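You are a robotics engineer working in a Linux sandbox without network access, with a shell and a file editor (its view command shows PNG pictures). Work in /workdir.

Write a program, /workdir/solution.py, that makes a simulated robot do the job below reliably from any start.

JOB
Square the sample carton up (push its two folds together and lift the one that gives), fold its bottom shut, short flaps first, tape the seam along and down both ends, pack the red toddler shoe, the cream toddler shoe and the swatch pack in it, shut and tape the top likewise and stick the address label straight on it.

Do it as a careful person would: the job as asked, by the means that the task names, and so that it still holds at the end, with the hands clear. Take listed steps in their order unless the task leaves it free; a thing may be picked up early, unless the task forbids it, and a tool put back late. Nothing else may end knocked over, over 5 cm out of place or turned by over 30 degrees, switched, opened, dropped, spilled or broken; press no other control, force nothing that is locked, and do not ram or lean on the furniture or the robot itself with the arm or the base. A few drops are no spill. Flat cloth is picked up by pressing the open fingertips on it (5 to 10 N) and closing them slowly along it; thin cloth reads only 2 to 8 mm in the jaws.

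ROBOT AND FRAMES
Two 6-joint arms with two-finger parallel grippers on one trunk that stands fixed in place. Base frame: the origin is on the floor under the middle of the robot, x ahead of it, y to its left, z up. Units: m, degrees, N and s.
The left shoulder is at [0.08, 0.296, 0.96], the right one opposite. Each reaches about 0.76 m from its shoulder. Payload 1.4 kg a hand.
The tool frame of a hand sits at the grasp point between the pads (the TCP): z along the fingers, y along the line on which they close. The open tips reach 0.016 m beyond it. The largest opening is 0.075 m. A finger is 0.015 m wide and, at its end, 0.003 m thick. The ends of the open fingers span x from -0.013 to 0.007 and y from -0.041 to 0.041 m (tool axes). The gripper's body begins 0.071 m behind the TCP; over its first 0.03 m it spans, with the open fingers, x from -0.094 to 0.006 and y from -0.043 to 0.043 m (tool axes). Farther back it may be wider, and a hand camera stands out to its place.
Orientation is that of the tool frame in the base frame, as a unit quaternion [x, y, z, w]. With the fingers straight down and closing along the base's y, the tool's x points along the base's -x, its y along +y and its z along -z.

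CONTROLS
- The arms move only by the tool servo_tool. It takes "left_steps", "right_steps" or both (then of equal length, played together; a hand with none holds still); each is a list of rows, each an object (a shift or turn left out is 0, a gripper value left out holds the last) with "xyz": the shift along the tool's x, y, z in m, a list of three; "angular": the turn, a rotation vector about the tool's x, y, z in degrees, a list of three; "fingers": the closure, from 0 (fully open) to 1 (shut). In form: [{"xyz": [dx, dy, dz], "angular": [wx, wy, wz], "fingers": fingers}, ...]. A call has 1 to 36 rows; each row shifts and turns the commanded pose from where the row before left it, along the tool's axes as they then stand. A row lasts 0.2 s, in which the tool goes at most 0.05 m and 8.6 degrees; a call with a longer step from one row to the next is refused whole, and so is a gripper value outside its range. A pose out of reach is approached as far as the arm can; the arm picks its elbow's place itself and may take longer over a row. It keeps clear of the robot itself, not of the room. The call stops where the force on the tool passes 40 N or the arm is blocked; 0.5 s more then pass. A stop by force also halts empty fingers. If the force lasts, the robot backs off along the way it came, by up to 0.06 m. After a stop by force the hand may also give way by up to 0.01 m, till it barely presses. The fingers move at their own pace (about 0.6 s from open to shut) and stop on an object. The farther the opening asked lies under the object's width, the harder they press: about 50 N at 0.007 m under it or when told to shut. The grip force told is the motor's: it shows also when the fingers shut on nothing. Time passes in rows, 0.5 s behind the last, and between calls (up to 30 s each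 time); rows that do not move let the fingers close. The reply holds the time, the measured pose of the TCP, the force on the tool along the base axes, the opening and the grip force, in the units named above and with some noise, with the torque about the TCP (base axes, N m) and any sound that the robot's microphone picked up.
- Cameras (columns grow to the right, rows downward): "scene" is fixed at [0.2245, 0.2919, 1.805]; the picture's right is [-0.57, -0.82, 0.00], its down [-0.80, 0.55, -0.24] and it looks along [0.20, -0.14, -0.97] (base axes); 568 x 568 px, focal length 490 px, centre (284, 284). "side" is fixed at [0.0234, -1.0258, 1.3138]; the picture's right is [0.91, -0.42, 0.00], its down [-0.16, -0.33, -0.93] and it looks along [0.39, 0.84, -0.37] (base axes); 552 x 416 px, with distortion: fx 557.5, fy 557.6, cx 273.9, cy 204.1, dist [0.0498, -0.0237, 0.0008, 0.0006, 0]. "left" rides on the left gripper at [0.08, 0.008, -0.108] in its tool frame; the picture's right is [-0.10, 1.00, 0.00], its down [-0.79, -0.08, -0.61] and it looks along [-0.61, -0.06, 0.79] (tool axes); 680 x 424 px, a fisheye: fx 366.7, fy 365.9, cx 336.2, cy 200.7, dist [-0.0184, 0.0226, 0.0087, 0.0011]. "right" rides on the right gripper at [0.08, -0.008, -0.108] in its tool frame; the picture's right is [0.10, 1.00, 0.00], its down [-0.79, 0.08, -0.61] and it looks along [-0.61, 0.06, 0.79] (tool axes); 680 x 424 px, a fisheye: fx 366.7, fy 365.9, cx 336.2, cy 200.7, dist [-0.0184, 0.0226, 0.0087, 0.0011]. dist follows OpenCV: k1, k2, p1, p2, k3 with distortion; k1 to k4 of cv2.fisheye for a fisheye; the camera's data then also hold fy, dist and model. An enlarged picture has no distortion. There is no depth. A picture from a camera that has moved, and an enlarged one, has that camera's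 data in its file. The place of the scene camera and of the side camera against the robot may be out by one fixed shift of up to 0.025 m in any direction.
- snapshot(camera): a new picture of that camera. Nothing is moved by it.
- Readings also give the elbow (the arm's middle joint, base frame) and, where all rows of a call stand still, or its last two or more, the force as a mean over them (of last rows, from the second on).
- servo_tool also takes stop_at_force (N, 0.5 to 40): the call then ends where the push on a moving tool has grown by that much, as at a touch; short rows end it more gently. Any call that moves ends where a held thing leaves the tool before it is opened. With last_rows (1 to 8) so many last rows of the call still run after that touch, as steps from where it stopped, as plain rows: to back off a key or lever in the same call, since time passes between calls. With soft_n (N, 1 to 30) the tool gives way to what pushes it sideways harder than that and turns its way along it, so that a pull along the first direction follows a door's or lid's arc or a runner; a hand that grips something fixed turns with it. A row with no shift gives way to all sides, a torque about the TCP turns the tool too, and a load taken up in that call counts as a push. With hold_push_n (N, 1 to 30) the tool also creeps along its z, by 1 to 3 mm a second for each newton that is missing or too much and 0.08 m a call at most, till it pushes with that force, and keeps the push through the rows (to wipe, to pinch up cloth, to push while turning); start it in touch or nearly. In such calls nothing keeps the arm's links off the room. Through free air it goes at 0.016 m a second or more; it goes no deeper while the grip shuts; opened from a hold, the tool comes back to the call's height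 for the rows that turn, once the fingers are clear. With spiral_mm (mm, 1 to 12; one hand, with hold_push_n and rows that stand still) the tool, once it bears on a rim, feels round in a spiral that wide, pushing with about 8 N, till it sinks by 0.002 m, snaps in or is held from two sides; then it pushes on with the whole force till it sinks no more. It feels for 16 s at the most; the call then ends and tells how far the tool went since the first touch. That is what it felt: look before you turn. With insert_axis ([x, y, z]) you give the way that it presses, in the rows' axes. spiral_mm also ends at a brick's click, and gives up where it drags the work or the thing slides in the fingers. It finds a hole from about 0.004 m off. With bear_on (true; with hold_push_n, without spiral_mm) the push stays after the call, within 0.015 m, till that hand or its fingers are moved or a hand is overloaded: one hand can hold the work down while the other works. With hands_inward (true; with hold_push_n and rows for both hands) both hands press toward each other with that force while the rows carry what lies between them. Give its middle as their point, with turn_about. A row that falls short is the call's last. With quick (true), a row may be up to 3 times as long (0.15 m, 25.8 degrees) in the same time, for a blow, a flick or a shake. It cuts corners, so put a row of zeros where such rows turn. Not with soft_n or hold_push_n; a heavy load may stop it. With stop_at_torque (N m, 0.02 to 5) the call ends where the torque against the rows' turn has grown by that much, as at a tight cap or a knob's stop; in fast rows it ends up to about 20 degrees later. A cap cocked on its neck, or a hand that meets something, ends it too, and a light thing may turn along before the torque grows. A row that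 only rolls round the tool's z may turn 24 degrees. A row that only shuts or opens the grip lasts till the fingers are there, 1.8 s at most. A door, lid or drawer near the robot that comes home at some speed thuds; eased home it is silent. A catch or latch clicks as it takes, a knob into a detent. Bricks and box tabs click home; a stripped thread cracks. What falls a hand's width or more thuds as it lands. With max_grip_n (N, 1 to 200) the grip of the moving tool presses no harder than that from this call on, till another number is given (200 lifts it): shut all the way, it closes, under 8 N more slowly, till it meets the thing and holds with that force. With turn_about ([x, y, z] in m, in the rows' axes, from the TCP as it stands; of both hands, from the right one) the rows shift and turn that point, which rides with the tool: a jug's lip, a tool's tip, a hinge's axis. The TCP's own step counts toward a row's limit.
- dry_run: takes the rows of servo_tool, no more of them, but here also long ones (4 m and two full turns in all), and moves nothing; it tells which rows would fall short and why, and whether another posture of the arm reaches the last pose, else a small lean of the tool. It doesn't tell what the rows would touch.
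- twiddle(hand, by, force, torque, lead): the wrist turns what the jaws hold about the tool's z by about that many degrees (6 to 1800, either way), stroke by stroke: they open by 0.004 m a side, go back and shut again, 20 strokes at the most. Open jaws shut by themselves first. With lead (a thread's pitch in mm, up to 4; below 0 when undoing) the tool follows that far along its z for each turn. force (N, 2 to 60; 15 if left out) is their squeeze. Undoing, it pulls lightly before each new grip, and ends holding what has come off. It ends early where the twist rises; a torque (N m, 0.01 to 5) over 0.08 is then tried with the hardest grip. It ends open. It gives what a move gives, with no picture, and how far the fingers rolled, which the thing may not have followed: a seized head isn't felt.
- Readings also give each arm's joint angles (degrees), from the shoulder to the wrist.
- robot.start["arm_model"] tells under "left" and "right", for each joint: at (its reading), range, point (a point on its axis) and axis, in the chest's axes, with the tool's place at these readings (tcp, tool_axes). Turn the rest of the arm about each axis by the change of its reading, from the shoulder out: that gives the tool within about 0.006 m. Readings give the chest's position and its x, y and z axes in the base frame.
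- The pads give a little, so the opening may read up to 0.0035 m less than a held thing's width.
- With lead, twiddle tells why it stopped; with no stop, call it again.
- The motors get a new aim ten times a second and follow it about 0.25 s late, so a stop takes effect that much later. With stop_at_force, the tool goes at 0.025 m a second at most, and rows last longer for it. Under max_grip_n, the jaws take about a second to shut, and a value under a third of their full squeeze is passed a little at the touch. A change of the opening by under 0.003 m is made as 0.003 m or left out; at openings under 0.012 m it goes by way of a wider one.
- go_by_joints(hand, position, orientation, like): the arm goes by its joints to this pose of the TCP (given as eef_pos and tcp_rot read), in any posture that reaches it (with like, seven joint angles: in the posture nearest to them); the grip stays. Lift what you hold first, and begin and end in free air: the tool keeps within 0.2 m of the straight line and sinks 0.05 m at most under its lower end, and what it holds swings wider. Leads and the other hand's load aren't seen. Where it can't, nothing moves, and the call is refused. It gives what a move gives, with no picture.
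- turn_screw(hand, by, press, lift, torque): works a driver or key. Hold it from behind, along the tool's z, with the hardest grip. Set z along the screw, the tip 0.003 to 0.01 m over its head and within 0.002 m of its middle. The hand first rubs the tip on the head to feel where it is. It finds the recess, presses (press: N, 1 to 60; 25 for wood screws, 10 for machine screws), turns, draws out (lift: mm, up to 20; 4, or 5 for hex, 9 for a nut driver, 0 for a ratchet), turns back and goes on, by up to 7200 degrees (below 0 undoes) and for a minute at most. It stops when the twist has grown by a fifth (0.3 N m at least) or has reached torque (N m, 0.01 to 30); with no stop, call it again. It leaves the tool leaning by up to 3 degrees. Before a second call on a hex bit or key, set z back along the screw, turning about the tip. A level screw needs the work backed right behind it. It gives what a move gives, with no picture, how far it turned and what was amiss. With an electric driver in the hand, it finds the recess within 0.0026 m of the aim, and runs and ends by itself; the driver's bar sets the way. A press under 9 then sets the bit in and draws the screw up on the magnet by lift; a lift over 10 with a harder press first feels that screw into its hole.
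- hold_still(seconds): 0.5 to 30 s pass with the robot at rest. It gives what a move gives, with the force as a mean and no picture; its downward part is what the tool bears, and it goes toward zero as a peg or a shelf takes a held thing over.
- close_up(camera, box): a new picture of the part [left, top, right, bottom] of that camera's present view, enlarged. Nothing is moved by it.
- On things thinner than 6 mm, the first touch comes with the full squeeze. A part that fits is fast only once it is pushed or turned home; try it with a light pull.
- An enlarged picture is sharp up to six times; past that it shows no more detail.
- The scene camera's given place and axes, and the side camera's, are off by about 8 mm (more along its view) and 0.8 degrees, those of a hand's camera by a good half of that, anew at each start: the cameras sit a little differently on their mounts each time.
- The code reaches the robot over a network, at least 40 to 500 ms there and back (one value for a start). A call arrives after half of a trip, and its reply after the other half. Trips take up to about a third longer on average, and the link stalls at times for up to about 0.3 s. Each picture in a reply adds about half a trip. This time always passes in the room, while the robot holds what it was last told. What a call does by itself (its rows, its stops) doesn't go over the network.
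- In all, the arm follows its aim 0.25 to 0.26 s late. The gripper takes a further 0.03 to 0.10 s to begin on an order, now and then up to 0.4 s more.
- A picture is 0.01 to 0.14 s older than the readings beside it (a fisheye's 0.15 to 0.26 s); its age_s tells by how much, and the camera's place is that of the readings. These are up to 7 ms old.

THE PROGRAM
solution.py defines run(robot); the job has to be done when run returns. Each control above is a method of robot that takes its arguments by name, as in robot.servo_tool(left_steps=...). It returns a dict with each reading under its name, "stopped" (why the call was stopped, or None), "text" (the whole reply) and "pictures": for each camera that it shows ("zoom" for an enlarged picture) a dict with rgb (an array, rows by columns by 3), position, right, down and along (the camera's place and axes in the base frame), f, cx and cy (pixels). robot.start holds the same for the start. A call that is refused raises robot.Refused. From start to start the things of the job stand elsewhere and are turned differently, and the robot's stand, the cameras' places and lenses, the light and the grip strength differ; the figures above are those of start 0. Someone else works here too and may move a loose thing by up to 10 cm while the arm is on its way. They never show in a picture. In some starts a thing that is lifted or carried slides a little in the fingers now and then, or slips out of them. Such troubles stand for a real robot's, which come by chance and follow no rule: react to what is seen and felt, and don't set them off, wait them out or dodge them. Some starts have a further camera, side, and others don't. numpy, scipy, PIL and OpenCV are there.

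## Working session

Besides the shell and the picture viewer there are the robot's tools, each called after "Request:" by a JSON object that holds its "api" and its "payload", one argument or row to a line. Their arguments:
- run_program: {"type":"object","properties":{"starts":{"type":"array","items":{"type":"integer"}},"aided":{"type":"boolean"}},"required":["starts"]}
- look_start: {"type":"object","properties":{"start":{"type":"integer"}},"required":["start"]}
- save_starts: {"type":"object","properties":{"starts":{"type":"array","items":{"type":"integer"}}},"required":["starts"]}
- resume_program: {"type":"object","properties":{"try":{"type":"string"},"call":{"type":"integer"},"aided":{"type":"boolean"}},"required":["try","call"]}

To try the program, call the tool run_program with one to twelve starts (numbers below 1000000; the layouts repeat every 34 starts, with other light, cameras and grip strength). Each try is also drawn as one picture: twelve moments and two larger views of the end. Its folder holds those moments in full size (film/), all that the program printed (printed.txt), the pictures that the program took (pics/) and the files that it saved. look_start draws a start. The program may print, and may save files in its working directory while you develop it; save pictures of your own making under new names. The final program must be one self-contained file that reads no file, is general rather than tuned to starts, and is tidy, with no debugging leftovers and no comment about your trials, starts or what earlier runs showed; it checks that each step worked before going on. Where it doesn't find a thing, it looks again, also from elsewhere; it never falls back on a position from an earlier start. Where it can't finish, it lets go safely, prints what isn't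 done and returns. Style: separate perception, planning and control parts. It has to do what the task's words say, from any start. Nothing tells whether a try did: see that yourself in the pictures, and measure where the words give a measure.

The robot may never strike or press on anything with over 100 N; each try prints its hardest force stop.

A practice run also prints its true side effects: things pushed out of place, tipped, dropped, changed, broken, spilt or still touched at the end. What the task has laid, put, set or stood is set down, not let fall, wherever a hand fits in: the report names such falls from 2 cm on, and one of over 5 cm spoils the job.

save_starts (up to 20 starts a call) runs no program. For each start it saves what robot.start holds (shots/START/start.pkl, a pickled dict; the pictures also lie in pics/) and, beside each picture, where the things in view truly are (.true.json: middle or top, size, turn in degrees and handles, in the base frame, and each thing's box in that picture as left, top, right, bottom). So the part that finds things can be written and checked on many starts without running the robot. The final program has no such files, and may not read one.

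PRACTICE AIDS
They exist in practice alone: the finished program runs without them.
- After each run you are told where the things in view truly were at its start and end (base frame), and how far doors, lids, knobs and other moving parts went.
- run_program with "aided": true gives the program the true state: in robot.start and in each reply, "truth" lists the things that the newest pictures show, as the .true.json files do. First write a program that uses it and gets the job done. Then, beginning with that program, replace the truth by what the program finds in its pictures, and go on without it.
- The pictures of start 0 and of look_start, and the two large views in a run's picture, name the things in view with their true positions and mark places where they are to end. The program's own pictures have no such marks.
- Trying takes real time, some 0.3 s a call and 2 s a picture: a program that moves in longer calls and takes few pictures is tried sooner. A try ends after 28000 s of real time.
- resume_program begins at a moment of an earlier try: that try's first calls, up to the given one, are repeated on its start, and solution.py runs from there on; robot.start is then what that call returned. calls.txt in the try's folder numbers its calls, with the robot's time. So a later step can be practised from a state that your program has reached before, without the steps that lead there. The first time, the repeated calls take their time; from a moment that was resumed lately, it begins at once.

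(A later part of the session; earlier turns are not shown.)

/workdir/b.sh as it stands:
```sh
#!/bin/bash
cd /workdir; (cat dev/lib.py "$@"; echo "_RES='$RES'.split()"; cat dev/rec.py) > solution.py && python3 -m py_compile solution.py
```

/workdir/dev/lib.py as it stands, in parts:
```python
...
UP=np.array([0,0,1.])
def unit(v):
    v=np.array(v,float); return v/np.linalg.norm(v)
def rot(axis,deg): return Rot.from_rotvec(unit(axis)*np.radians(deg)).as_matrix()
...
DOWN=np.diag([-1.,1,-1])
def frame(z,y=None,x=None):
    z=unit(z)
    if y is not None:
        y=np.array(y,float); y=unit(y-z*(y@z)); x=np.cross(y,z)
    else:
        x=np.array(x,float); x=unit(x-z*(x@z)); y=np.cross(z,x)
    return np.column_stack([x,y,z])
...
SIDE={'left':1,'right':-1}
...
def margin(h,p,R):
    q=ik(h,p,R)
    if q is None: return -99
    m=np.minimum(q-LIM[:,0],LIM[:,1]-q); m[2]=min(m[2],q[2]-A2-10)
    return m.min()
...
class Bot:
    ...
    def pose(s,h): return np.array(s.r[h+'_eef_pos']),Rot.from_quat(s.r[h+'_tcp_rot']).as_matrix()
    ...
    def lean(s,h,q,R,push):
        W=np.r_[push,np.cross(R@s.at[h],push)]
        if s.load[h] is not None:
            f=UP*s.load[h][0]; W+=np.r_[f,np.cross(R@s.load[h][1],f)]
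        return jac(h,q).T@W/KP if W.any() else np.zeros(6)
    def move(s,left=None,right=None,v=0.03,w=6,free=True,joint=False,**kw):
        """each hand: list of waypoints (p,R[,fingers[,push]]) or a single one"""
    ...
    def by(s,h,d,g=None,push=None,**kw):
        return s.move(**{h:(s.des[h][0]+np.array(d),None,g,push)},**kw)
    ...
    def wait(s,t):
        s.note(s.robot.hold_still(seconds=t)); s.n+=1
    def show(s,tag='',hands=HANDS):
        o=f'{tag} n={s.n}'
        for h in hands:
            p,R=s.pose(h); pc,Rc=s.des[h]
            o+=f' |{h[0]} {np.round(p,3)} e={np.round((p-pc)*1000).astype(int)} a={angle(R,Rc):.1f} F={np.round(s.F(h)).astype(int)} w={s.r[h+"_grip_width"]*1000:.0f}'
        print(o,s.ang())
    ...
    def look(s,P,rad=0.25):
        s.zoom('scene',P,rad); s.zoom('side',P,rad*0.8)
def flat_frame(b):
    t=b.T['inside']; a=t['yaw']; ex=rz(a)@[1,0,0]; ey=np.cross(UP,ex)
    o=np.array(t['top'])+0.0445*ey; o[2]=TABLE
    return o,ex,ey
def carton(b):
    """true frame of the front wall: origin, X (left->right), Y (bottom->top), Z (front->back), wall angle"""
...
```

View /workdir/pics/a.png

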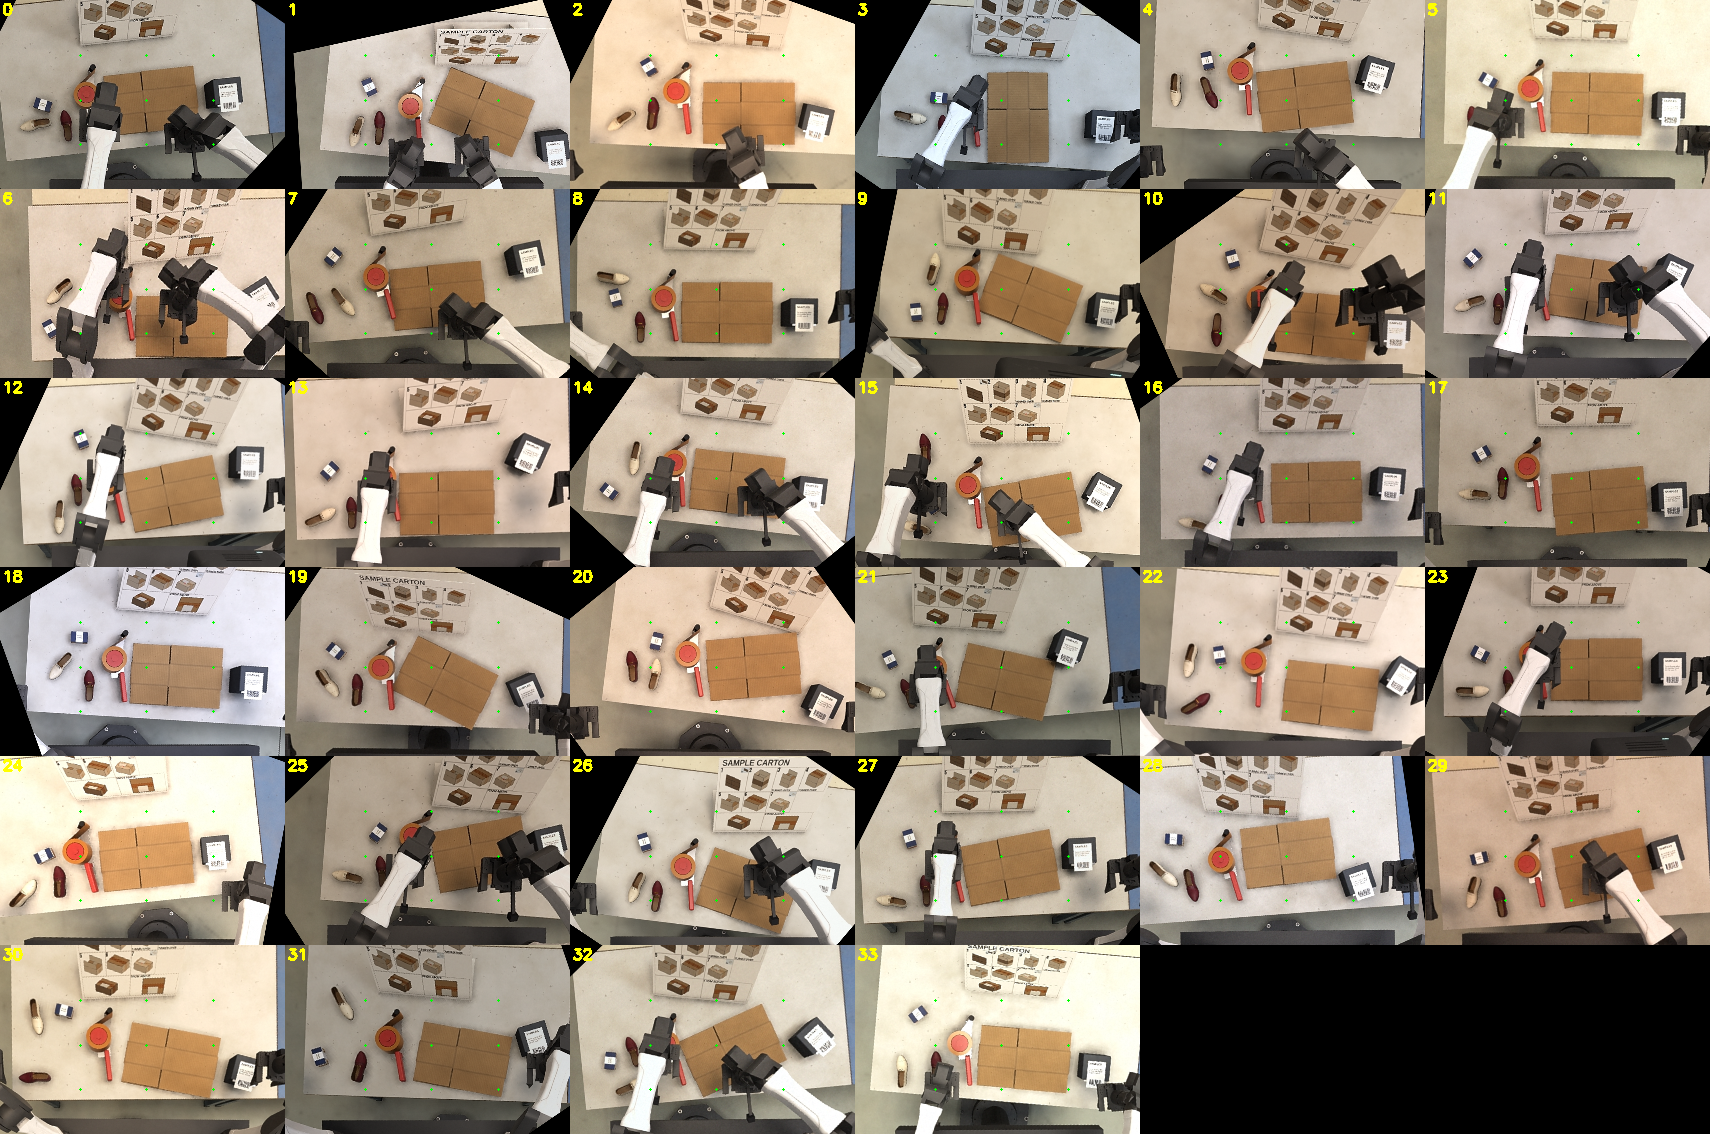

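```bash
cd /workdir && cat > dev/e7a.py <<'EOF'
import os
START=int(os.getcwd().split('start')[-1]) if 'start' in os.getcwd() else 0
END=np.array([0,0,0.016]); OUT=np.array([0,-.0375,.016]); INN=np.array([0,.0375,.016])
def tip(p,R,g=1,f=None,at=END): return (np.array(p)-R@at,R,g,f)
def square(b,over=155,L0=24):
    o,ex,ey=flat_frame(b)
    R0=rot(ex,10)@frame(-UP,y=-ex); lean=lambda a: rot(ey,a)@R0
    b.at['left']=END; b.at['right']=OUT
    at=lambda h: b.pose(h)[0]+b.pose(h)[1]@b.at[h]
    rt=lambda p,l,f=None: tip(p,lean(l),0,f,b.at['right']); lt=lambda p,l,f=None: tip(p,lean(-l),1,f)
    pl=o-ex*(0.12+0.012); pr=o+ex*(0.29+0.008)
    b.move(left=lt(pl+UP*0.14,0),right=rt(pr+UP*0.14,14))
    b.move(left=lt(pl+UP*0.015,0),right=rt(pr+UP*0.015,14),v=0.02); b.show()
    b.move(left=lt(pl,0,-UP*2),right=rt(pr,14,-UP*2),v=0.005,free=False)
    pl=o-ex*0.123; pr=o+ex*0.29
    b.move(left=lt(pl,L0,ex*6-UP*2),right=rt(pr,14,-ex*6-UP*2),v=0.005,free=False); b.show()
    pl=pl+ex*((at('left')-pl)@ex); d=ex*((at('right')-pr)@ex); pr=pr+d; o=o+d
    b.move(left=[lt(pl,L0,ex*10-UP*2)]*2,right=[rt(pr,14,-ex*10),rt(pr+UP*.02,14,-ex*10+UP*2)],v=.005,free=False); b.show()
    for f in (14,18,22,26,30):
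        if b.T['left wall']['now']>5: break
        b.move(left=(None,None,1,ex*f-UP*2),right=(None,None,0,-ex*f+UP*1),free=False); b.show(f)
    else: return
    def way(a,f,lr,ll):
        c,s=math.cos(math.radians(a)),math.sin(math.radians(a)); sh=ex*0.13*np.clip((a-42)/48,0,1)
        fold=o+sh+ex*(.12+.17*c)+UP*(.006+.17*s); drop=.075*math.sin(math.radians(lr))
        p=fold-UP*drop-ex*drop*math.tan(math.radians(min(lr,90-a)))
        F=(ex+UP*.17*s/(.24+.17*c))*f
        return lt(pl+sh+UP*(.015 if a>35 else 0),ll,F),rt(p,lr,-F-UP*(a>80)*2)
    for st in ([(14,max(f,20),14,L0),(20,17,14,L0),(30,12,14,L0)],[(42,7,18,L0),(55,4,20,L0)],[(70,3,20,20),(80,2.5,20,30),(90,2,20,35)],[(98,2,20,38)]):
        w=[way(*x) for x in st]; b.move(left=[x[0] for x in w],right=[x[1] for x in w],v=0.012,free=False); b.show(st[-1][0])
    b.look(o+ex*0.12+UP*.08,0.27)
    b.at['right']=INN; top=at('right'); a0=math.radians(98)
    def arc(a,lr,dn,side):
        a=math.radians(a); return rt(top+.17*(ex*(math.cos(a)-math.cos(a0))+UP*(math.sin(a)-math.sin(a0))),lr,-UP*dn-ex*side)
    b.move(right=arc(98,15,5,1.8),free=False); b.show('top')
    b.move(left=[lt(pl+ex*.09+UP*.04,38,UP*0),lt(pl-ex*.04+UP*.13,20)],v=.02,free=False); b.show('left out')
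    b.move(right=[arc(110,8,4,1.5),arc(125,2,3,1)],v=.012,free=False); b.show(125)
    b.move(right=[arc(140,2,2,0),arc(over,2,2,0)],v=.012,free=False); b.show(over)
    b.look(o+ex*0.12+UP*.08,0.27)
    b.move(right=[arc(x,2,0,0) for x in (140,125,110)],v=.015,free=False); b.by('right',UP*.06); b.show('rel')
EOF
cat > dev/e7.py <<'EOF'
def run(robot):
    b=Bot(robot); square(b,L0={5:22,39:10,73:0}[START])
EOF
./b.sh dev/e7a.py dev/e7.py
```

```text
(no output)
```

Request:
{"api": "run_program", "payload": {
  "starts": [5,39,73],
  "aided": true
}}

```text
start 5: the program ran to its end; ended at 36 s after 20 calls; force stops 0; side effects: none; picture: runs/018_start5/film.png
truly, at the start (base frame, m): sample carton middle [0.483, -0.041, 0.742], turned -91.0 degrees; toddler shoe middle [0.395, 0.424, 0.762], turned 2.0 degrees; sample carton inside top [0.439, -0.04, 0.828], turned -91.0 degrees; toddler shoe middle [0.384, 0.321, 0.763], turned 11.0 degrees; swatch pack middle [0.578, 0.352, 0.752], turned 60.0 degrees; address label middle [0.439, -0.43, 0.815], turned -91.0 degrees; label feeder middle [0.465, -0.43, 0.777], turned -91.0 degrees; red tape gun middle [0.502, 0.148, 0.769], turned 9.0 degrees; sample carton left bottom flap middle [0.394, -0.003, 0.749], turned to 0.0 degrees (shut 90.0, open 0.0); sample carton right bottom flap middle [0.388, -0.243, 0.745], turned to -0.0 degrees (shut 90.0, open 0.0); sample carton back bottom flap middle [0.385, -0.208, 0.752], turned to 0.0 degrees (shut 90.0, open 0.0); sample carton front bottom flap middle [0.389, -0.038, 0.742], turned to 0.0 degrees (shut 90.0, open 0.0); sample carton left wall middle [0.484, -0.006, 0.749], turned to 2.0 degrees (shut 90.0, open 0.0); sample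 carton right wall middle [0.478, -0.246, 0.745], turned to 2.0 degrees (shut 90.0, open 0.0); sample carton back wall middle [0.479, -0.211, 0.752], turned to 178.0 degrees (shut 90.0, open 0.0); sample carton left top flap middle [0.574, -0.008, 0.749], turned to 0.0 degrees (shut 90.0, open 0.0)
truly, at the end (base frame, m): sample carton middle [0.491, -0.09, 0.742], turned -89.0 degrees; toddler shoe middle [0.395, 0.424, 0.762], turned 2.0 degrees; sample carton inside top [0.446, -0.091, 0.829], turned -89.0 degrees; toddler shoe middle [0.384, 0.321, 0.763], turned 11.0 degrees; swatch pack middle [0.578, 0.352, 0.752], turned 60.0 degrees; address label middle [0.439, -0.43, 0.815], turned -91.0 degrees; red tape gun middle [0.504, 0.153, 0.769], turned 10.0 degrees; sample carton back wall middle [0.492, -0.247, 0.812], turned to 157.2 degrees (shut 90.0, open 0.0); sample carton left wall middle [0.49, -0.048, 0.778], turned to 22.8 degrees (shut 90.0, open 0.0); sample carton back bottom flap middle [0.398, -0.248, 0.812], turned to 0.0 degrees (shut 90.0, open 0.0); sample carton back top flap middle [0.586, -0.246, 0.812], turned to 0.0 degrees (shut 90.0, open 0.0); sample carton left bottom flap middle [0.4, -0.049, 0.778], turned to 0.2 degrees (shut 90.0, open 0.0); sample carton left top flap middle [0.58, -0.047, 0.778], turned to 0.2 degrees (shut 90.0, open 0.0); sample carton right wall middle [0.492, -0.29, 0.775], turned to 22.8 degrees (shut 90.0, open 0.0); sample carton right bottom flap middle [0.403, -0.29, 0.775], turned to -0.0 degrees (shut 90.0, open 0.0); sample carton right top flap middle [0.582, -0.289, 0.775], turned to 0.0 degrees (shut 90.0, open 0.0)
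truly, parts that move: sample carton left bottom flap turns from 90 (shut) to 0 (open) degrees: 0 at the start, 0 to 0.2 on the way, 0.2 at the end; sample carton right bottom flap turns from 90 (shut) to 0 (open) degrees: -0 at the start, -0 to -0 on the way, -0 at the end; sample carton back bottom flap turns from 90 (shut) to 0 (open) degrees: 0 at the start, 0 to 0 on the way, 0 at the end; sample carton front bottom flap turns from 90 (shut) to 0 (open) degrees: 0 at the start, 0 to 0 on the way, -0 at the end; sample carton left wall turns from 90 (shut) to 0 (open) degrees: 2 at the start, 2 to 79.6 on the way, 22.8 at the end; sample carton right wall turns from 90 (shut) to 0 (open) degrees: 2 at the start, 2 to 79.6 on the way, 22.8 at the end; sample carton back wall turns from 90 (shut) to 0 (open) degrees: 178 at the start, 100.4 to 178 on the way, 157.2 at the end; sample carton left top flap turns from 90 (shut) to 0 (open) degrees: 0 at the start, 0 to 0.2 on the way, 0.2 at the end
 n=2 |l [0.486 0.093 0.77 ] e=[ 3  2 -1] a=0.5 F=[ 0 -1  1] w=0 |r [ 0.47  -0.307  0.79 ] e=[-6 -1 11] a=1.2 F=[-1  2  8] w=75 W2 B[0 0 ? 0] T[0 ? ? 0]
 n=4 |l [0.484 0.086 0.759] e=[ 1 -2  4] a=1.4 F=[1 4 4] w=0 |r [ 0.477 -0.292  0.767] e=[1 7 2] a=1.2 F=[ 1 -3  2] w=75 W2 B[0 0 ? 0] T[0 ? ? 0]
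 n=5 |l [0.484 0.083 0.758] e=[ 1 -3  4] a=0.7 F=[-4 10  4] w=0 |r [ 0.477 -0.29   0.778] e=[ 0  1 -6] a=0.9 F=[  0 -10  -2] w=75 W2 B[0 0 ? 0] T[0 ? ? 0]
14 n=6 |l [0.483 0.082 0.759] e=[ 0 -4  4] a=0.9 F=[-5 14  3] w=0 |r [ 0.476 -0.289  0.779] e=[ 0  2 -6] a=1.2 F=[  0 -14  -2] w=75 W6 B[0 0 ? 0] T[0 ? ? 0]
30 n=7 |l [0.484 0.082 0.759] e=[ 1 -4  5] a=1.0 F=[-4 14  1] w=0 |r [ 0.478 -0.277  0.829] e=[  1 -13  -8] a=1.6 F=[ -1 -15   2] w=75 W24 B[0 0 0 0] T[0 ? ? 0]
55 n=8 |l [0.483 0.067 0.77 ] e=[ 1 16  0] a=2.1 F=[-4 10  0] w=0 |r [ 0.482 -0.268  0.879] e=[  5 -21  -9] a=4.6 F=[ 0 -6  2] w=75 W46 B[0 0 0 0] T[0 ? ? 0]
90 n=9 |l [ 0.487 -0.002  0.756] e=[  6  39 -12] a=7.7 F=[-6 12  2] w=0 |r [ 0.489 -0.277  0.923] e=[ 12 -23   5] a=6.4 F=[ 0 -5  8] w=75 W69 B[0 0 0 0] T[0 ? ? 0]
98 n=10 |l [ 0.488 -0.003  0.756] e=[  7  37 -11] a=7.4 F=[ 3 10  2] w=0 |r [ 0.49  -0.254  0.931] e=[ 12 -21  14] a=6.6 F=[-1 -6 13] w=75 W78 B[0 0 0 0] T[0 ? ? 0]
top n=13 |l [ 0.487 -0.021  0.763] e=[ 6 19 -5] a=3.5 F=[ 4  5 -1] w=0 |r [ 0.499 -0.272  0.928] e=[  8 -17  -3] a=5.1 F=[-3 -2  5] w=75 W80 B[0 0 0 0] T[0 0 ? 0]
left out n=14 |l [0.483 0.126 0.88 ] e=[-1  1 -5] a=0.5 F=[-1 -1 -1] w=0 |r [ 0.49  -0.264  0.917] e=[ -1  -9 -15] a=2.7 F=[-1 -1  1] w=75 W23 B[0 0 ? 0] T[? 0 ? 0]
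125 n=15 |l [0.482 0.126 0.88 ] e=[-1  1 -5] a=0.7 F=[0 0 0] w=0 |r [ 0.487 -0.176  0.897] e=[ -5   2 -15] a=1.5 F=[-4 -2 -1] w=75 W23 B[0 0 ? 0] T[0 0 ? 0]
155 n=16 |l [0.482 0.126 0.88 ] e=[-1  1 -5] a=0.7 F=[ 0  0 -1] w=0 |r [ 0.491 -0.126  0.831] e=[ -2  -4 -13] a=1.1 F=[1 0 1] w=75 W23 B[0 ? 0 0] T[0 ? 0 0]
rel n=20 |l [0.482 0.126 0.88 ] e=[-1  1 -5] a=0.7 F=[ 0 -1 -1] w=0 |r [ 0.491 -0.217  0.987] e=[ 0  1 -5] a=0.6 F=[-4 -1 -2] w=75 W23 B[0 0 ? 0] T[0 0 ? 0]

start 39: the program ran to its end; ended at 19 s after 10 calls; force stops 0; side effects: parcel is still touched; picture: runs/018_start39/film.png
truly, at the start (base frame, m): toddler shoe middle [0.395, 0.424, 0.762], turned 2.0 degrees; sample carton inside top [0.439, -0.04, 0.828], turned -91.0 degrees; toddler shoe middle [0.384, 0.321, 0.763], turned 11.0 degrees; swatch pack middle [0.578, 0.352, 0.752], turned 60.0 degrees; address label middle [0.439, -0.43, 0.815], turned -91.0 degrees; sample carton front bottom flap middle [0.389, -0.038, 0.742], turned to 0.0 degrees (shut 90.0, open 0.0); sample carton left bottom flap middle [0.394, -0.003, 0.749], turned to 0.0 degrees (shut 90.0, open 0.0); sample carton back bottom flap middle [0.385, -0.208, 0.752], turned to 0.0 degrees (shut 90.0, open 0.0); sample carton right bottom flap middle [0.388, -0.243, 0.745], turned to -0.0 degrees (shut 90.0, open 0.0); sample carton left wall middle [0.484, -0.006, 0.749], turned to 2.0 degrees (shut 90.0, open 0.0); sample carton back wall middle [0.479, -0.211, 0.752], turned to 178.0 degrees (shut 90.0, open 0.0); sample carton right wall middle [0.478, -0.246, 0.745], turned to 2.0 degrees (shut 90.0, open 0.0); sample carton front top flap middle [0.577, -0.043, 0.742], turned to 0.0 degrees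 (shut 90.0, open 0.0); sample carton left top flap middle [0.574, -0.008, 0.749], turned to 0.0 degrees (shut 90.0, open 0.0); sample carton back top flap middle [0.573, -0.213, 0.752], turned to 0.0 degrees (shut 90.0, open 0.0); red tape gun middle [0.502, 0.148, 0.769], turned 9.0 degrees
truly, at the end (base frame, m): sample carton middle [0.47, -0.142, 0.761], turned -89.0 degrees; toddler shoe middle [0.395, 0.424, 0.762], turned 2.0 degrees; sample carton inside top [0.425, -0.15, 0.847], turned -89.0 degrees; toddler shoe middle [0.384, 0.321, 0.763], turned 11.0 degrees; swatch pack middle [0.578, 0.352, 0.752], turned 60.0 degrees; address label middle [0.437, -0.492, 0.815], turned -89.0 degrees; sample carton left wall middle [0.47, -0.107, 0.77], turned to 2.0 degrees (shut 90.0, open 0.0); sample carton left bottom flap middle [0.38, -0.108, 0.77], turned to -0.0 degrees (shut 90.0, open 0.0); sample carton front bottom flap middle [0.376, -0.143, 0.761], turned to 0.0 degrees (shut 90.0, open 0.0); sample carton left top flap middle [0.56, -0.107, 0.77], turned to 0.0 degrees (shut 90.0, open 0.0); sample carton front top flap middle [0.564, -0.141, 0.761], turned to -0.0 degrees (shut 90.0, open 0.0); red tape gun middle [0.502, 0.148, 0.769], turned 9.0 degrees; sample carton back wall middle [0.472, -0.312, 0.756], turned to 178.0 degrees (shut 90.0, open 0.0); sample carton back bottom flap middle [0.378, -0.313, 0.756], turned to 0.0 degrees (shut 90.0, open 0.0); sample carton back top flap middle [0.566, -0.311, 0.756], turned to 0.0 degrees (shut 90.0, open 0.0); sample carton right wall middle [0.472, -0.347, 0.746], turned to 2.0 degrees (shut 90.0, open 0.0)
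truly, parts that move: sample carton front bottom flap turns from 90 (shut) to 0 (open) degrees: 0 at the start, 0 to 0 on the way, 0 at the end; sample carton left bottom flap turns from 90 (shut) to 0 (open) degrees: 0 at the start, 0 to 0 on the way, -0 at the end; sample carton back bottom flap turns from 90 (shut) to 0 (open) degrees: 0 at the start, 0 to 0 on the way, 0 at the end; sample carton right bottom flap turns from 90 (shut) to 0 (open) degrees: -0 at the start, -0 to -0 on the way, 0 at the end; sample carton left wall turns from 90 (shut) to 0 (open) degrees: 2 at the start, 2 to 2 on the way, 2 at the end; sample carton back wall turns from 90 (shut) to 0 (open) degrees: 178 at the start, 178 to 178 on the way, 178 at the end; sample carton right wall turns from 90 (shut) to 0 (open) degrees: 2 at the start, 2 to 2 on the way, 2 at the end; sample carton front top flap turns from 90 (shut) to 0 (open) degrees: 0 at the start, 0 to 0 on the way, -0 at the end
 n=2 |l [0.485 0.092 0.769] e=[ 2  1 -1] a=0.7 F=[0 0 1] w=0 |r [ 0.477 -0.3    0.783] e=[1 6 3] a=0.5 F=[-1  1  3] w=75 W2 B[0 0 0 0] T[0 ? ? 0]
 n=4 |l [0.481 0.083 0.757] e=[-2 -2  1] a=1.1 F=[2 5 5] w=0 |r [ 0.479 -0.289  0.773] e=[3 9 8] a=2.1 F=[ 1 -3  4] w=75 W2 B[0 0 0 0] T[0 ? ? 0]
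 n=5 |l [0.475 0.044 0.761] e=[ -8 -39   6] a=7.0 F=[-4  6  0] w=0 |r [ 0.472 -0.24   0.789] e=[-5 48  5] a=9.9 F=[ 0  0 -2] w=75 W2 B[0 0 0 0] T[0 ? 0 0]
14 n=6 |l [0.478 0.042 0.762] e=[ -5 -41   6] a=7.4 F=[-1  7  0] w=0 |r [ 0.469 -0.22   0.795] e=[-8 68 11] a=14.1 F=[ 1 -1 -2] w=75 W2 B[0 0 0 0] T[0 ? 0 0]
18 n=7 |l [0.478 0.041 0.762] e=[ -5 -42   7] a=7.7 F=[-2 12  0] w=0 |r [ 0.463 -0.201  0.802] e=[-13  87  18] a=18.7 F=[ 1  0 -2] w=75 W2 B[0 0 0 0] T[0 ? 0 0]
22 n=8 |l [0.478 0.039 0.763] e=[ -5 -44   7] a=8.2 F=[-3 16  1] w=0 |r [ 0.458 -0.181  0.81 ] e=[-18 106  25] a=23.3 F=[ 0 -1 -2] w=75 W2 B[0 0 0 0] T[0 ? 0 0]
26 n=9 |l [0.47  0.006 0.773] e=[-13 -77  18] a=15.9 F=[-3 13  0] w=0 |r [ 0.454 -0.162  0.818] e=[-23 126  34] a=27.7 F=[ 1  0 -1] w=75 W2 B[0 0 0 0] T[0 ? 0 0]
30 n=10 |l [ 0.464 -0.015  0.78 ] e=[-19 -98  25] a=20.5 F=[-4 13  0] w=0 |r [ 0.447 -0.146  0.827] e=[-29 142  42] a=32.0 F=[ 1 -1 -1] w=75 W2 B[0 0 0 0] T[0 ? 0 0]

start 73: the program ran to its end; ended at 20 s after 10 calls; force stops 0; side effects: parcel is still touched; picture: runs/018_start73/film.png
truly, at the start (base frame, m): toddler shoe middle [0.396, 0.424, 0.762], turned 2.0 degrees; sample carton inside top [0.439, -0.04, 0.828], turned -91.0 degrees; toddler shoe middle [0.384, 0.321, 0.763], turned 11.0 degrees; swatch pack middle [0.578, 0.352, 0.752], turned 60.0 degrees; address label middle [0.439, -0.43, 0.815], turned -91.0 degrees; label feeder middle [0.464, -0.431, 0.777], turned -91.0 degrees; sample carton right bottom flap middle [0.388, -0.244, 0.745], turned to -0.0 degrees (shut 90.0, open 0.0); sample carton back bottom flap middle [0.385, -0.208, 0.752], turned to 0.0 degrees (shut 90.0, open 0.0); sample carton back wall middle [0.479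, -0.211, 0.752], turned to 178.0 degrees (shut 90.0, open 0.0); sample carton right top flap middle [0.568, -0.248, 0.745], turned to -0.0 degrees (shut 90.0, open 0.0); sample carton back top flap middle [0.573, -0.213, 0.752], turned to 0.0 degrees (shut 90.0, open 0.0)
truly, at the end (base frame, m): sample carton middle [0.482, -0.127, 0.754], turned -92.0 degrees; toddler shoe middle [0.396, 0.424, 0.762], turned 2.0 degrees; sample carton inside top [0.437, -0.131, 0.841], turned -92.0 degrees; toddler shoe middle [0.384, 0.321, 0.763], turned 11.0 degrees; swatch pack middle [0.578, 0.352, 0.752], turned 60.0 degrees; address label middle [0.437, -0.476, 0.815], turned -92.0 degrees; sample carton left wall middle [0.483, -0.092, 0.763], turned to 2.0 degrees (shut 90.0, open 0.0); sample carton front bottom flap middle [0.388, -0.124, 0.754], turned to -0.0 degrees (shut 90.0, open 0.0); sample carton left bottom flap middle [0.393, -0.09, 0.763], turned to 0.0 degrees (shut 90.0, open 0.0); sample carton left top flap middle [0.573, -0.095, 0.763], turned to 0.0 degrees (shut 90.0, open 0.0); sample carton front top flap middle [0.576, -0.129, 0.754], turned to -0.0 degrees (shut 90.0, open 0.0); red tape gun middle [0.502, 0.148, 0.769], turned 9.0 degrees; sample carton back wall middle [0.477, -0.297, 0.753], turned to 178.0 degrees (shut 90.0, open 0.0); sample carton back bottom flap middle [0.384, -0.294, 0.753], turned to 0.0 degrees (shut 90.0, open 0.0); sample carton right bottom flap middle [0.387, -0.329, 0.744], turned to 0.1 degrees (shut 90.0, open 0.0); sample carton back top flap middle [0.571, -0.299, 0.753], turned to 0.0 degrees (shut 90.0, open 0.0)
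truly, parts that move: sample carton right bottom flap turns from 90 (shut) to 0 (open) degrees: -0 at the start, -0 to 0.1 on the way, 0.1 at the end; sample carton back bottom flap turns from 90 (shut) to 0 (open) degrees: 0 at the start, 0 to 0 on the way, 0 at the end; sample carton back wall turns from 90 (shut) to 0 (open) degrees: 178 at the start, 178 to 178 on the way, 178 at the end; sample carton right top flap turns from 90 (shut) to 0 (open) degrees: -0 at the start, -0 to 0.1 on the way, 0.1 at the end; sample carton back top flap turns from 90 (shut) to 0 (open) degrees: 0 at the start, 0 to 0 on the way, 0 at the end; sample carton left wall turns from 90 (shut) to 0 (open) degrees: 2 at the start, 2 to 2 on the way, 2 at the end; sample carton left bottom flap turns from 90 (shut) to 0 (open) degrees: 0 at the start, 0 to 0 on the way, 0 at the end; sample carton left top flap turns from 90 (shut) to 0 (open) degrees: 0 at the start, 0 to 0 on the way, 0 at the end
 n=2 |l [0.484 0.092 0.771] e=[1 1 1] a=0.5 F=[-1  0  1] w=0 |r [ 0.473 -0.303  0.787] e=[-3  3  8] a=0.6 F=[-1  0  5] w=75 W2 B[0 0 0 0] T[0 0 ? 0]
 n=4 |l [0.481 0.081 0.757] e=[-2 -1  1] a=0.8 F=[-5  8  2] w=0 |r [ 0.48  -0.29   0.772] e=[4 8 8] a=1.5 F=[-1 -4  6] w=75 W2 B[0 0 0 0] T[0 0 ? 0]
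 n=5 |l [0.479 0.041 0.759] e=[ -4 -40   3] a=6.4 F=[-4  6  1] w=0 |r [ 0.471 -0.241  0.789] e=[-6 48  4] a=9.9 F=[ 1  0 -1] w=75 W2 B[0 0 0 0] T[0 0 0 0]
14 n=6 |l [0.479 0.04  0.76 ] e=[ -4 -41   4] a=6.5 F=[-4 10  1] w=0 |r [ 0.467 -0.222  0.795] e=[-10  67  11] a=14.1 F=[ 0  0 -1] w=75 W2 B[0 0 0 0] T[0 0 0 0]
18 n=7 |l [0.478 0.038 0.76 ] e=[ -4 -43   4] a=6.7 F=[-2 12  1] w=0 |r [ 0.464 -0.2    0.802] e=[-12  89  18] a=18.3 F=[ 3  0 -2] w=75 W2 B[0 0 0 0] T[0 0 0 0]
22 n=8 |l [0.478 0.037 0.76 ] e=[ -5 -44   4] a=7.1 F=[-1 16  1] w=0 |r [ 0.461 -0.183  0.81 ] e=[-16 106  25] a=22.8 F=[2 1 0] w=75 W2 B[0 0 0 0] T[0 0 0 0]
26 n=9 |l [ 0.478 -0.006  0.771] e=[ -5 -87  15] a=16.1 F=[-2 12  0] w=0 |r [ 0.455 -0.164  0.818] e=[-21 125  33] a=27.2 F=[ 2  0 -1] w=75 W2 B[0 0 0 0] T[0 0 0 0]
30 n=10 |l [ 0.478 -0.008  0.771] e=[ -5 -89  16] a=16.4 F=[-4 18  1] w=0 |r [ 0.448 -0.148  0.827] e=[-28 141  43] a=31.9 F=[1 0 0] w=75 W2 B[0 0 0 0] T[0 0 0 0]
```

```bash
cd /workdir && cat > dev/e7a.py <<'EOF'
import os
START=int(os.getcwd().split('start')[-1]) if 'start' in os.getcwd() else 0
END=np.array([0,0,0.016])
def tip(p,R,g=1,f=None,at=END): return (np.array(p)-R@at,R,g,f)
def cs(a): return math.cos(math.radians(a)),math.sin(math.radians(a))
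def square(b,over=158,L0=24):
    o,ex,ey=flat_frame(b)
    R0=rot(ex,10)@frame(-UP,y=-ex); lean=lambda a: rot(ey,a)@R0
    b.at['left']=b.at['right']=END
    at=lambda h: b.pose(h)[0]+b.pose(h)[1]@b.at[h]
    rt=lambda p,l,f=None: tip(p,lean(l),1,f,b.at['right']); lt=lambda p,l,f=None: tip(p,lean(-l),1,f)
    pl=o-ex*(0.12+0.012); pr=o+ex*(0.29+0.016)
    b.move(left=lt(pl+UP*0.14,0),right=rt(pr+UP*0.14,0))
    b.move(left=lt(pl+UP*0.015,0),right=rt(pr+UP*0.015,0),v=0.02)
    b.move(left=lt(pl,0,-UP*2),right=rt(pr,0,-UP*2),v=0.005,free=False)
    pl=o-ex*0.115; pr=o+ex*0.298
    b.move(left=lt(pl,L0,ex*6-UP*2),right=rt(pr,0,-ex*6-UP*2),v=0.005,free=False); b.show()
    pl=pl+ex*((at('left')-pl)@ex); d=ex*((at('right')-pr)@ex); pr=pr+d; o=o+d
    b.move(left=[lt(pl,L0,ex*10-UP*2)]*2,right=[rt(pr,0,-ex*10),rt(pr+UP*.02,0,-ex*10+UP*2)],v=.005,free=False)
    for f in (16,20,24,28):
        if b.T['left wall']['now']>5: break
        b.move(left=(None,None,1,ex*f-UP*2),right=(None,None,1,-ex*f+UP*1),free=False); b.show(f)
    def way(a,f,lr,ll,dz=-.004):
        c,s=cs(a); sh=ex*0.12*np.clip((a-55)/35,0,1)*(dz>0)
        F=(ex+UP*.17*s/(.24+.17*c))*f
        return lt(pl+sh+(UP*.015+ex*.015*c/s if a>=55 and dz>0 else 0),ll,F),rt(o+sh+ex*(.126+.17*c)+UP*(dz+.17*s),lr,-F)
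    def go(*st):
        w=[way(*x) for x in st]; b.move(left=[x[0] for x in w],right=[x[1] for x in w],v=0.012,free=False); b.show(st[-1][0])
    go((14,max(f,20),0,L0),(20,17,0,L0),(30,12,0,L0)); go((42,7,0,L0),(55,3,0,L0),(70,2,0,L0),(80,1.5,0,L0))
    go((60,0,0,L0),(40,0,0,L0),(25,0,0,L0),(15,0,0,L0))
    b.at['right']=np.array([0,0.008,-.016]); c,s=cs(20); fold=o+ex*(.126+.17*c)+UP*(.006+.17*s)
    b.move(right=[(b.des['right'][0]+ex*.015,None),rt(fold+ex*.012,0)],left=lt(pl-ex*.006,L0),v=.01,free=False); b.show('low')
    z=.007; o=o-ex*.004
    go((22,3,0,L0,z),(35,2.5,0,L0,z),(48,2,0,L0,z),(55,1.5,-5,L0,z))
    go((65,1.5,-12,L0,z),(78,1.5,-22,28,z),(90,1.5,-32,35,z)); go((97,1.5,-35,38,z))
    b.look(o+ex*0.12+UP*.08,0.27)
    top=at('right'); c0,s0=cs(95)
    def arc(a,lr,pre):
        c,s=cs(a); return rt(top+.17*(ex*(c-c0)+UP*(s-s0)),lr,-(ex*c+UP*s)*pre+(UP*c-ex*s)*1.1)
    b.move(right=arc(95,-35,3),free=False); b.show('top')
    b.move(left=[lt(pl+ex*.09+UP*.04,38,UP*0),lt(pl-ex*.06+UP*.13,20)],v=.02,free=False); b.show('left out')
    b.move(right=[arc(110,-35,2),arc(125,-30,1.5)],v=.012,free=False); b.show(125)
    b.move(right=[arc(140,-20,1)],v=.012,free=False); b.show(140)
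    b.move(right=[arc(150,-15,.5)],v=.012,free=False); b.show(150)
    b.look(o+ex*0.12+UP*.08,0.27)
    b.move(right=[arc(x,-15,0) for x in (140,125,110)],v=.015,free=False); b.by('right',UP*.07+ex*.03,push=UP*0); b.show('rel')
EOF
cat > dev/e7.py <<'EOF'
def run(robot):
    b=Bot(robot); square(b)
EOF
./b.sh dev/e7a.py dev/e7.py
```

```text
(no output)
```

Request:
{"api": "run_program", "payload": {
  "starts": [5],
  "aided": true
}}

```text
start 5: the program ran to its end; ended at 50 s after 25 calls; force stops 0; side effects: parcel left is still touched; picture: runs/019_start5/film.png
truly, at the start (base frame, m): sample carton middle [0.483, -0.041, 0.742], turned -91.0 degrees; toddler shoe middle [0.395, 0.424, 0.762], turned 2.0 degrees; sample carton inside top [0.439, -0.04, 0.828], turned -91.0 degrees; toddler shoe middle [0.384, 0.321, 0.763], turned 11.0 degrees; swatch pack middle [0.578, 0.352, 0.752], turned 60.0 degrees; address label middle [0.439, -0.43, 0.815], turned -91.0 degrees; label feeder middle [0.465, -0.43, 0.777], turned -91.0 degrees; red tape gun middle [0.502, 0.148, 0.769], turned 9.0 degrees; sample carton left bottom flap middle [0.394, -0.003, 0.749], turned to 0.0 degrees (shut 90.0, open 0.0); sample carton right bottom flap middle [0.388, -0.243, 0.745], turned to -0.0 degrees (shut 90.0, open 0.0); sample carton back bottom flap middle [0.385, -0.208, 0.752], turned to 0.0 degrees (shut 90.0, open 0.0); sample carton front bottom flap middle [0.389, -0.038, 0.742], turned to 0.0 degrees (shut 90.0, open 0.0); sample carton left wall middle [0.484, -0.006, 0.749], turned to 2.0 degrees (shut 90.0, open 0.0); sample carton right wall middle [0.478, -0.246, 0.745], turned to 2.0 degrees (shut 90.0, open 0.0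); sample carton back wall middle [0.479, -0.211, 0.752], turned to 178.0 degrees (shut 90.0, open 0.0); sample carton left top flap middle [0.574, -0.008, 0.749], turned to 0.0 degrees (shut 90.0, open 0.0)
truly, at the end (base frame, m): sample carton middle [0.482, -0.106, 0.742], turned -89.0 degrees; toddler shoe middle [0.395, 0.424, 0.762], turned 2.0 degrees; sample carton inside top [0.437, -0.107, 0.828], turned -89.0 degrees; toddler shoe middle [0.384, 0.321, 0.763], turned 11.0 degrees; swatch pack middle [0.578, 0.352, 0.752], turned 60.0 degrees; address label middle [0.439, -0.43, 0.815], turned -91.0 degrees; sample carton left wall middle [0.479, 0.075, 0.803], turned to 134.5 degrees (shut 90.0, open 0.0); red tape gun middle [0.504, 0.152, 0.769], turned 11.0 degrees; sample carton back wall middle [0.48, 0.013, 0.866], turned to 45.5 degrees (shut 90.0, open 0.0); sample carton left top flap middle [0.569, 0.076, 0.803], turned to -0.0 degrees (shut 90.0, open 0.0); sample carton left bottom flap middle [0.389, 0.073, 0.803], turned to -0.0 degrees (shut 90.0, open 0.0); sample carton back top flap middle [0.574, 0.014, 0.866], turned to 0.0 degrees (shut 90.0, open 0.0); sample carton back bottom flap middle [0.386, 0.012, 0.866], turned to 0.0 degrees (shut 90.0, open 0.0); sample carton right wall middle [0.483, -0.168, 0.805], turned to 134.5 degrees (shut 90.0, open 0.0); sample carton right bottom flap middle [0.393, -0.169, 0.805], turned to -0.0 degrees (shut 90.0, open 0.0); sample carton right top flap middle [0.573, -0.167, 0.805], turned to -0.0 degrees (shut 90.0, open 0.0)
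truly, parts that move: sample carton left bottom flap turns from 90 (shut) to 0 (open) degrees: 0 at the start, 0 to 0 on the way, -0 at the end; sample carton right bottom flap turns from 90 (shut) to 0 (open) degrees: -0 at the start, -0 to -0 on the way, -0 at the end; sample carton back bottom flap turns from 90 (shut) to 0 (open) degrees: 0 at the start, 0 to 0 on the way, 0 at the end; sample carton front bottom flap turns from 90 (shut) to 0 (open) degrees: 0 at the start, 0 to 0.1 on the way, 0 at the end; sample carton left wall turns from 90 (shut) to 0 (open) degrees: 2 at the start, 2 to 135 on the way, 134.5 at the end; sample carton right wall turns from 90 (shut) to 0 (open) degrees: 2 at the start, 2 to 135 on the way, 134.5 at the end; sample carton back wall turns from 90 (shut) to 0 (open) degrees: 178 at the start, 45 to 178 on the way, 45.5 at the end; sample carton left top flap turns from 90 (shut) to 0 (open) degrees: 0 at the start, 0 to 0 on the way, -0 at the end
 n=4 |l [0.485 0.08  0.757] e=[3 0 3] a=1.5 F=[1 4 4] w=0 |r [ 0.474 -0.335  0.755] e=[-1  4 -1] a=0.9 F=[ 3 -6  2] w=0 W2 B[0 0 0 0] T[0 ? ? ?]
16 n=6 |l [0.485 0.077 0.758] e=[ 2 -4  4] a=1.4 F=[ 2 13  0] w=0 |r [ 0.476 -0.331  0.778] e=[0 4 3] a=1.4 F=[  1 -16  -1] w=0 W2 B[0 0 0 0] T[0 ? ? ?]
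20 n=7 |l [0.485 0.076 0.758] e=[ 2 -5  4] a=1.3 F=[ 0 17  0] w=0 |r [ 0.474 -0.328  0.779] e=[-1  6  3] a=1.8 F=[  0 -18   0] w=0 W10 B[0 0 0 0] T[0 ? ? ?]
30 n=8 |l [0.486 0.078 0.759] e=[ 3 -3  4] a=1.3 F=[ 3 11 -1] w=0 |r [ 0.475 -0.309  0.84 ] e=[-1  1  3] a=1.4 F=[ -1 -13   4] w=0 W32 B[0 0 0 0] T[0 ? ? ?]
80 n=9 |l [0.486 0.081 0.758] e=[3 0 4] a=1.0 F=[ 2  0 -1] w=0 |r [ 0.478 -0.196  0.921] e=[ 0 -4  2] a=0.3 F=[-3 -3  0] w=0 W84 B[0 0 0 0] T[0 ? ? 0]
15 n=10 |l [0.487 0.082 0.757] e=[4 2 3] a=1.2 F=[3 0 0] w=0 |r [ 0.473 -0.333  0.798] e=[-2 -6  2] a=0.8 F=[0 1 2] w=0 W18 B[0 0 0 0] T[0 ? ? ?]
low n=11 |l [0.486 0.083 0.757] e=[ 3 -3  3] a=1.3 F=[ 3 -2  0] w=0 |r [ 0.482 -0.344  0.79 ] e=[ 1 -2  2] a=0.5 F=[-3  1  0] w=0 W18 B[0 0 0 ?] T[0 ? ? 0]
55 n=12 |l [0.483 0.081 0.759] e=[  0  11 -10] a=2.3 F=[-1  4 -2] w=0 |r [ 0.485 -0.278  0.872] e=[  2 -12   1] a=2.1 F=[-2 -4  2] w=0 W52 B[0 0 0 0] T[0 ? ? 0]
90 n=13 |l [ 0.481 -0.032  0.766] e=[ 0  5 -2] a=1.1 F=[-4  4  0] w=0 |r [ 0.482 -0.296  0.913] e=[ 1 -2  5] a=0.1 F=[-4 -4  1] w=0 W92 B[0 0 0 0] T[0 ? 0 0]
97 n=14 |l [ 0.479 -0.032  0.764] e=[-2  2 -4] a=0.9 F=[ 2  1 -2] w=0 |r [ 0.483 -0.273  0.912] e=[1 0 5] a=0.2 F=[-4 -2  2] w=0 W100 B[0 0 0 0] T[0 ? 0 0]
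top n=17 |l [ 0.479 -0.032  0.764] e=[-2  2 -3] a=0.7 F=[ 2  0 -2] w=0 |r [ 0.483 -0.273  0.912] e=[0 0 0] a=0.3 F=[-4 -3  1] w=0 W100 B[0 0 0 0] T[0 0 ? 0]
left out n=18 |l [0.484 0.142 0.879] e=[ 1  2 -6] a=0.8 F=[ 0 -1 -2] w=0 |r [ 0.483 -0.273  0.912] e=[0 0 0] a=0.3 F=[-4 -2  2] w=0 W97 B[0 0 ? 0] T[0 0 ? 0]
125 n=19 |l [0.483 0.142 0.878] e=[ 0  2 -6] a=0.9 F=[-1  0 -2] w=0 |r [ 0.485 -0.191  0.882] e=[ 1 -1  1] a=0.3 F=[-2 -2  2] w=0 W127 B[? 0 ? 0] T[0 0 0 0]
140 n=20 |l [0.483 0.142 0.878] e=[ 0  2 -6] a=0.9 F=[ 0  0 -2] w=0 |r [ 0.485 -0.172  0.861] e=[ -1 -17  13] a=3.9 F=[ 2 -1  5] w=0 W135 B[? 0 0 ?] T[0 0 0 0]
150 n=21 |l [0.483 0.142 0.878] e=[-1  3 -7] a=0.9 F=[ 0  0 -2] w=0 |r [ 0.488 -0.151  0.838] e=[  2 -14  15] a=3.0 F=[ 0 -2  6] w=0 W135 B[0 0 0 ?] T[0 0 0 ?]
rel n=25 |l [0.483 0.142 0.878] e=[-1  3 -6] a=1.1 F=[ 0  0 -1] w=0 |r [ 0.484 -0.257  0.958] e=[  0  -1 -10] a=1.9 F=[-1  1 -1] w=0 W134 B[0 0 ? 0] T[0 0 ? 0]
```

```bash
cd /workdir && cat > an/s3.py <<'EOF'
import sys; sys.path.insert(0,'dev')
from lib import *
X=np.array([0,-1.,0]); Y=np.array([1.,0,0])
for ln in (35,50,65):
  print('lean',ln)
  for cy in (-0.1,0):
   for z in (0.795,0.825,0.88,0.95):
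    out=[]
    for cx in (0.34,0.4,0.46,0.52):
        ok=[ph for ph in range(40,260,5) if all(margin(h,np.array([cx,cy,z])-X*s*.123-(R:=rot(X,180-ph)@rot(Y,-s*ln)@DOWN)[:,2]*.016,R)>3 for h,s in SIDE.items())]
        out.append((ok[0],ok[-1]) if ok else None)
    print(cy,z,out)
EOF
python3 an/s3.py
```

```text
lean 35
-0.1 0.795 [(125, 220), (115, 210), (110, 195), (105, 180)]
-0.1 0.825 [(125, 215), (110, 205), (105, 195), (100, 180)]
-0.1 0.88 [(115, 210), (100, 200), (100, 190), (95, 175)]
-0.1 0.95 [(105, 195), (90, 185), (90, 180), (85, 170)]
0 0.795 [(125, 225), (115, 215), (110, 200), (105, 185)]
0 0.825 [(120, 225), (110, 210), (105, 200), (100, 185)]
0 0.88 [(115, 215), (105, 205), (100, 195), (95, 180)]
0 0.95 [(105, 205), (90, 195), (90, 185), (85, 175)]
lean 50
-0.1 0.795 [(125, 220), (115, 210), (110, 195), (100, 180)]
-0.1 0.825 [(115, 215), (110, 205), (105, 195), (95, 180)]
-0.1 0.88 [(105, 210), (100, 200), (95, 190), (90, 175)]
-0.1 0.95 [(95, 190), (90, 185), (90, 180), (85, 170)]
0 0.795 [(125, 230), (115, 220), (110, 205), (100, 190)]
0 0.825 [(120, 230), (110, 215), (105, 205), (100, 185)]
0 0.88 [(110, 225), (105, 210), (100, 200), (90, 185)]
0 0.95 [(100, 210), (90, 200), (85, 190), (85, 180)]
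lean 65
-0.1 0.795 [(130, 220), (115, 205), (105, 190), (95, 175)]
-0.1 0.825 [(120, 215), (110, 200), (100, 190), (95, 175)]
-0.1 0.88 [(110, 205), (100, 190), (95, 180), (90, 170)]
-0.1 0.95 [(105, 185), (90, 175), (90, 170), (85, 160)]
0 0.795 [(120, 240), (115, 225), (105, 210), (95, 190)]
0 0.825 [(115, 235), (110, 225), (100, 210), (95, 190)]
0 0.88 [(105, 230), (100, 220), (95, 205), (90, 190)]
0 0.95 [(90, 220), (90, 210), (85, 195), (80, 180)]
```

```bash
cd /workdir && cat >> dev/e7a.py <<'EOF'
def tumble(b,c,X,to,f=5,p0=113,p1=200,top=0.915,ln=42):
    Y=np.cross(UP,X); b.at['left']=b.at['right']=END
    def both(*st,**kw):
        b.move(**{h:[tip(c-X*s*(.125+gap),rot(X,180-ph)@rot(Y,-s*ln)@frame(-UP,y=-X),1,X*s*ff) for c,ph,gap,ff in st] for h,s in SIDE.items()},**kw)
    both((c+UP*.13,p0+25,.06,0)); both((c,p0,.02,0),v=.02); b.show('beside')
    both((c,p0,0,0),(c,p0,0,f/2),(c,p0,0,f),v=.007,free=False); b.show('squeeze'); b.look(c,.27)
    mid=lambda t,z:np.r_[(c+(to-c)*t)[:2],z]
    both((mid(0,top-.02),p0,0,f),(mid(.5,top),p0+30,0,f),(mid(1,top),p1-15,0,f),(mid(1,to[2]+.02),p1,0,f),v=.015,w=5,free=False); b.show('turned'); b.look(to,.27)
    both((to-UP*.004,p1,0,f),v=.005,free=False); b.show('down')
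    both((to,p1,0,0),(to,p1,.04,0),(to+UP*.03,p1-20,.08,0),v=.012,free=False); b.show('free')
def part2(robot):
    b=Bot(robot); square(b)
    b.by('left',[0,.03,.07]); b.show('up'); b.wait(1); b.show('rest')
    o,X,Y,Z,t=carton(b); c,s=cs(t); X=unit(X*[1,1,0])
    tumble(b,o+.085*(X*c+Z*s),X,np.array([.41,-.06,.876])); print(carton(b)); b.look([.41,-.06,.876],.27)
    return b
EOF
cat > dev/e7.py <<'EOF'
def run(robot):
    b=part2(robot)
EOF
RES="runs/019_start5 25" ./b.sh dev/e7a.py dev/e7.py
```

```text
(no output)
```

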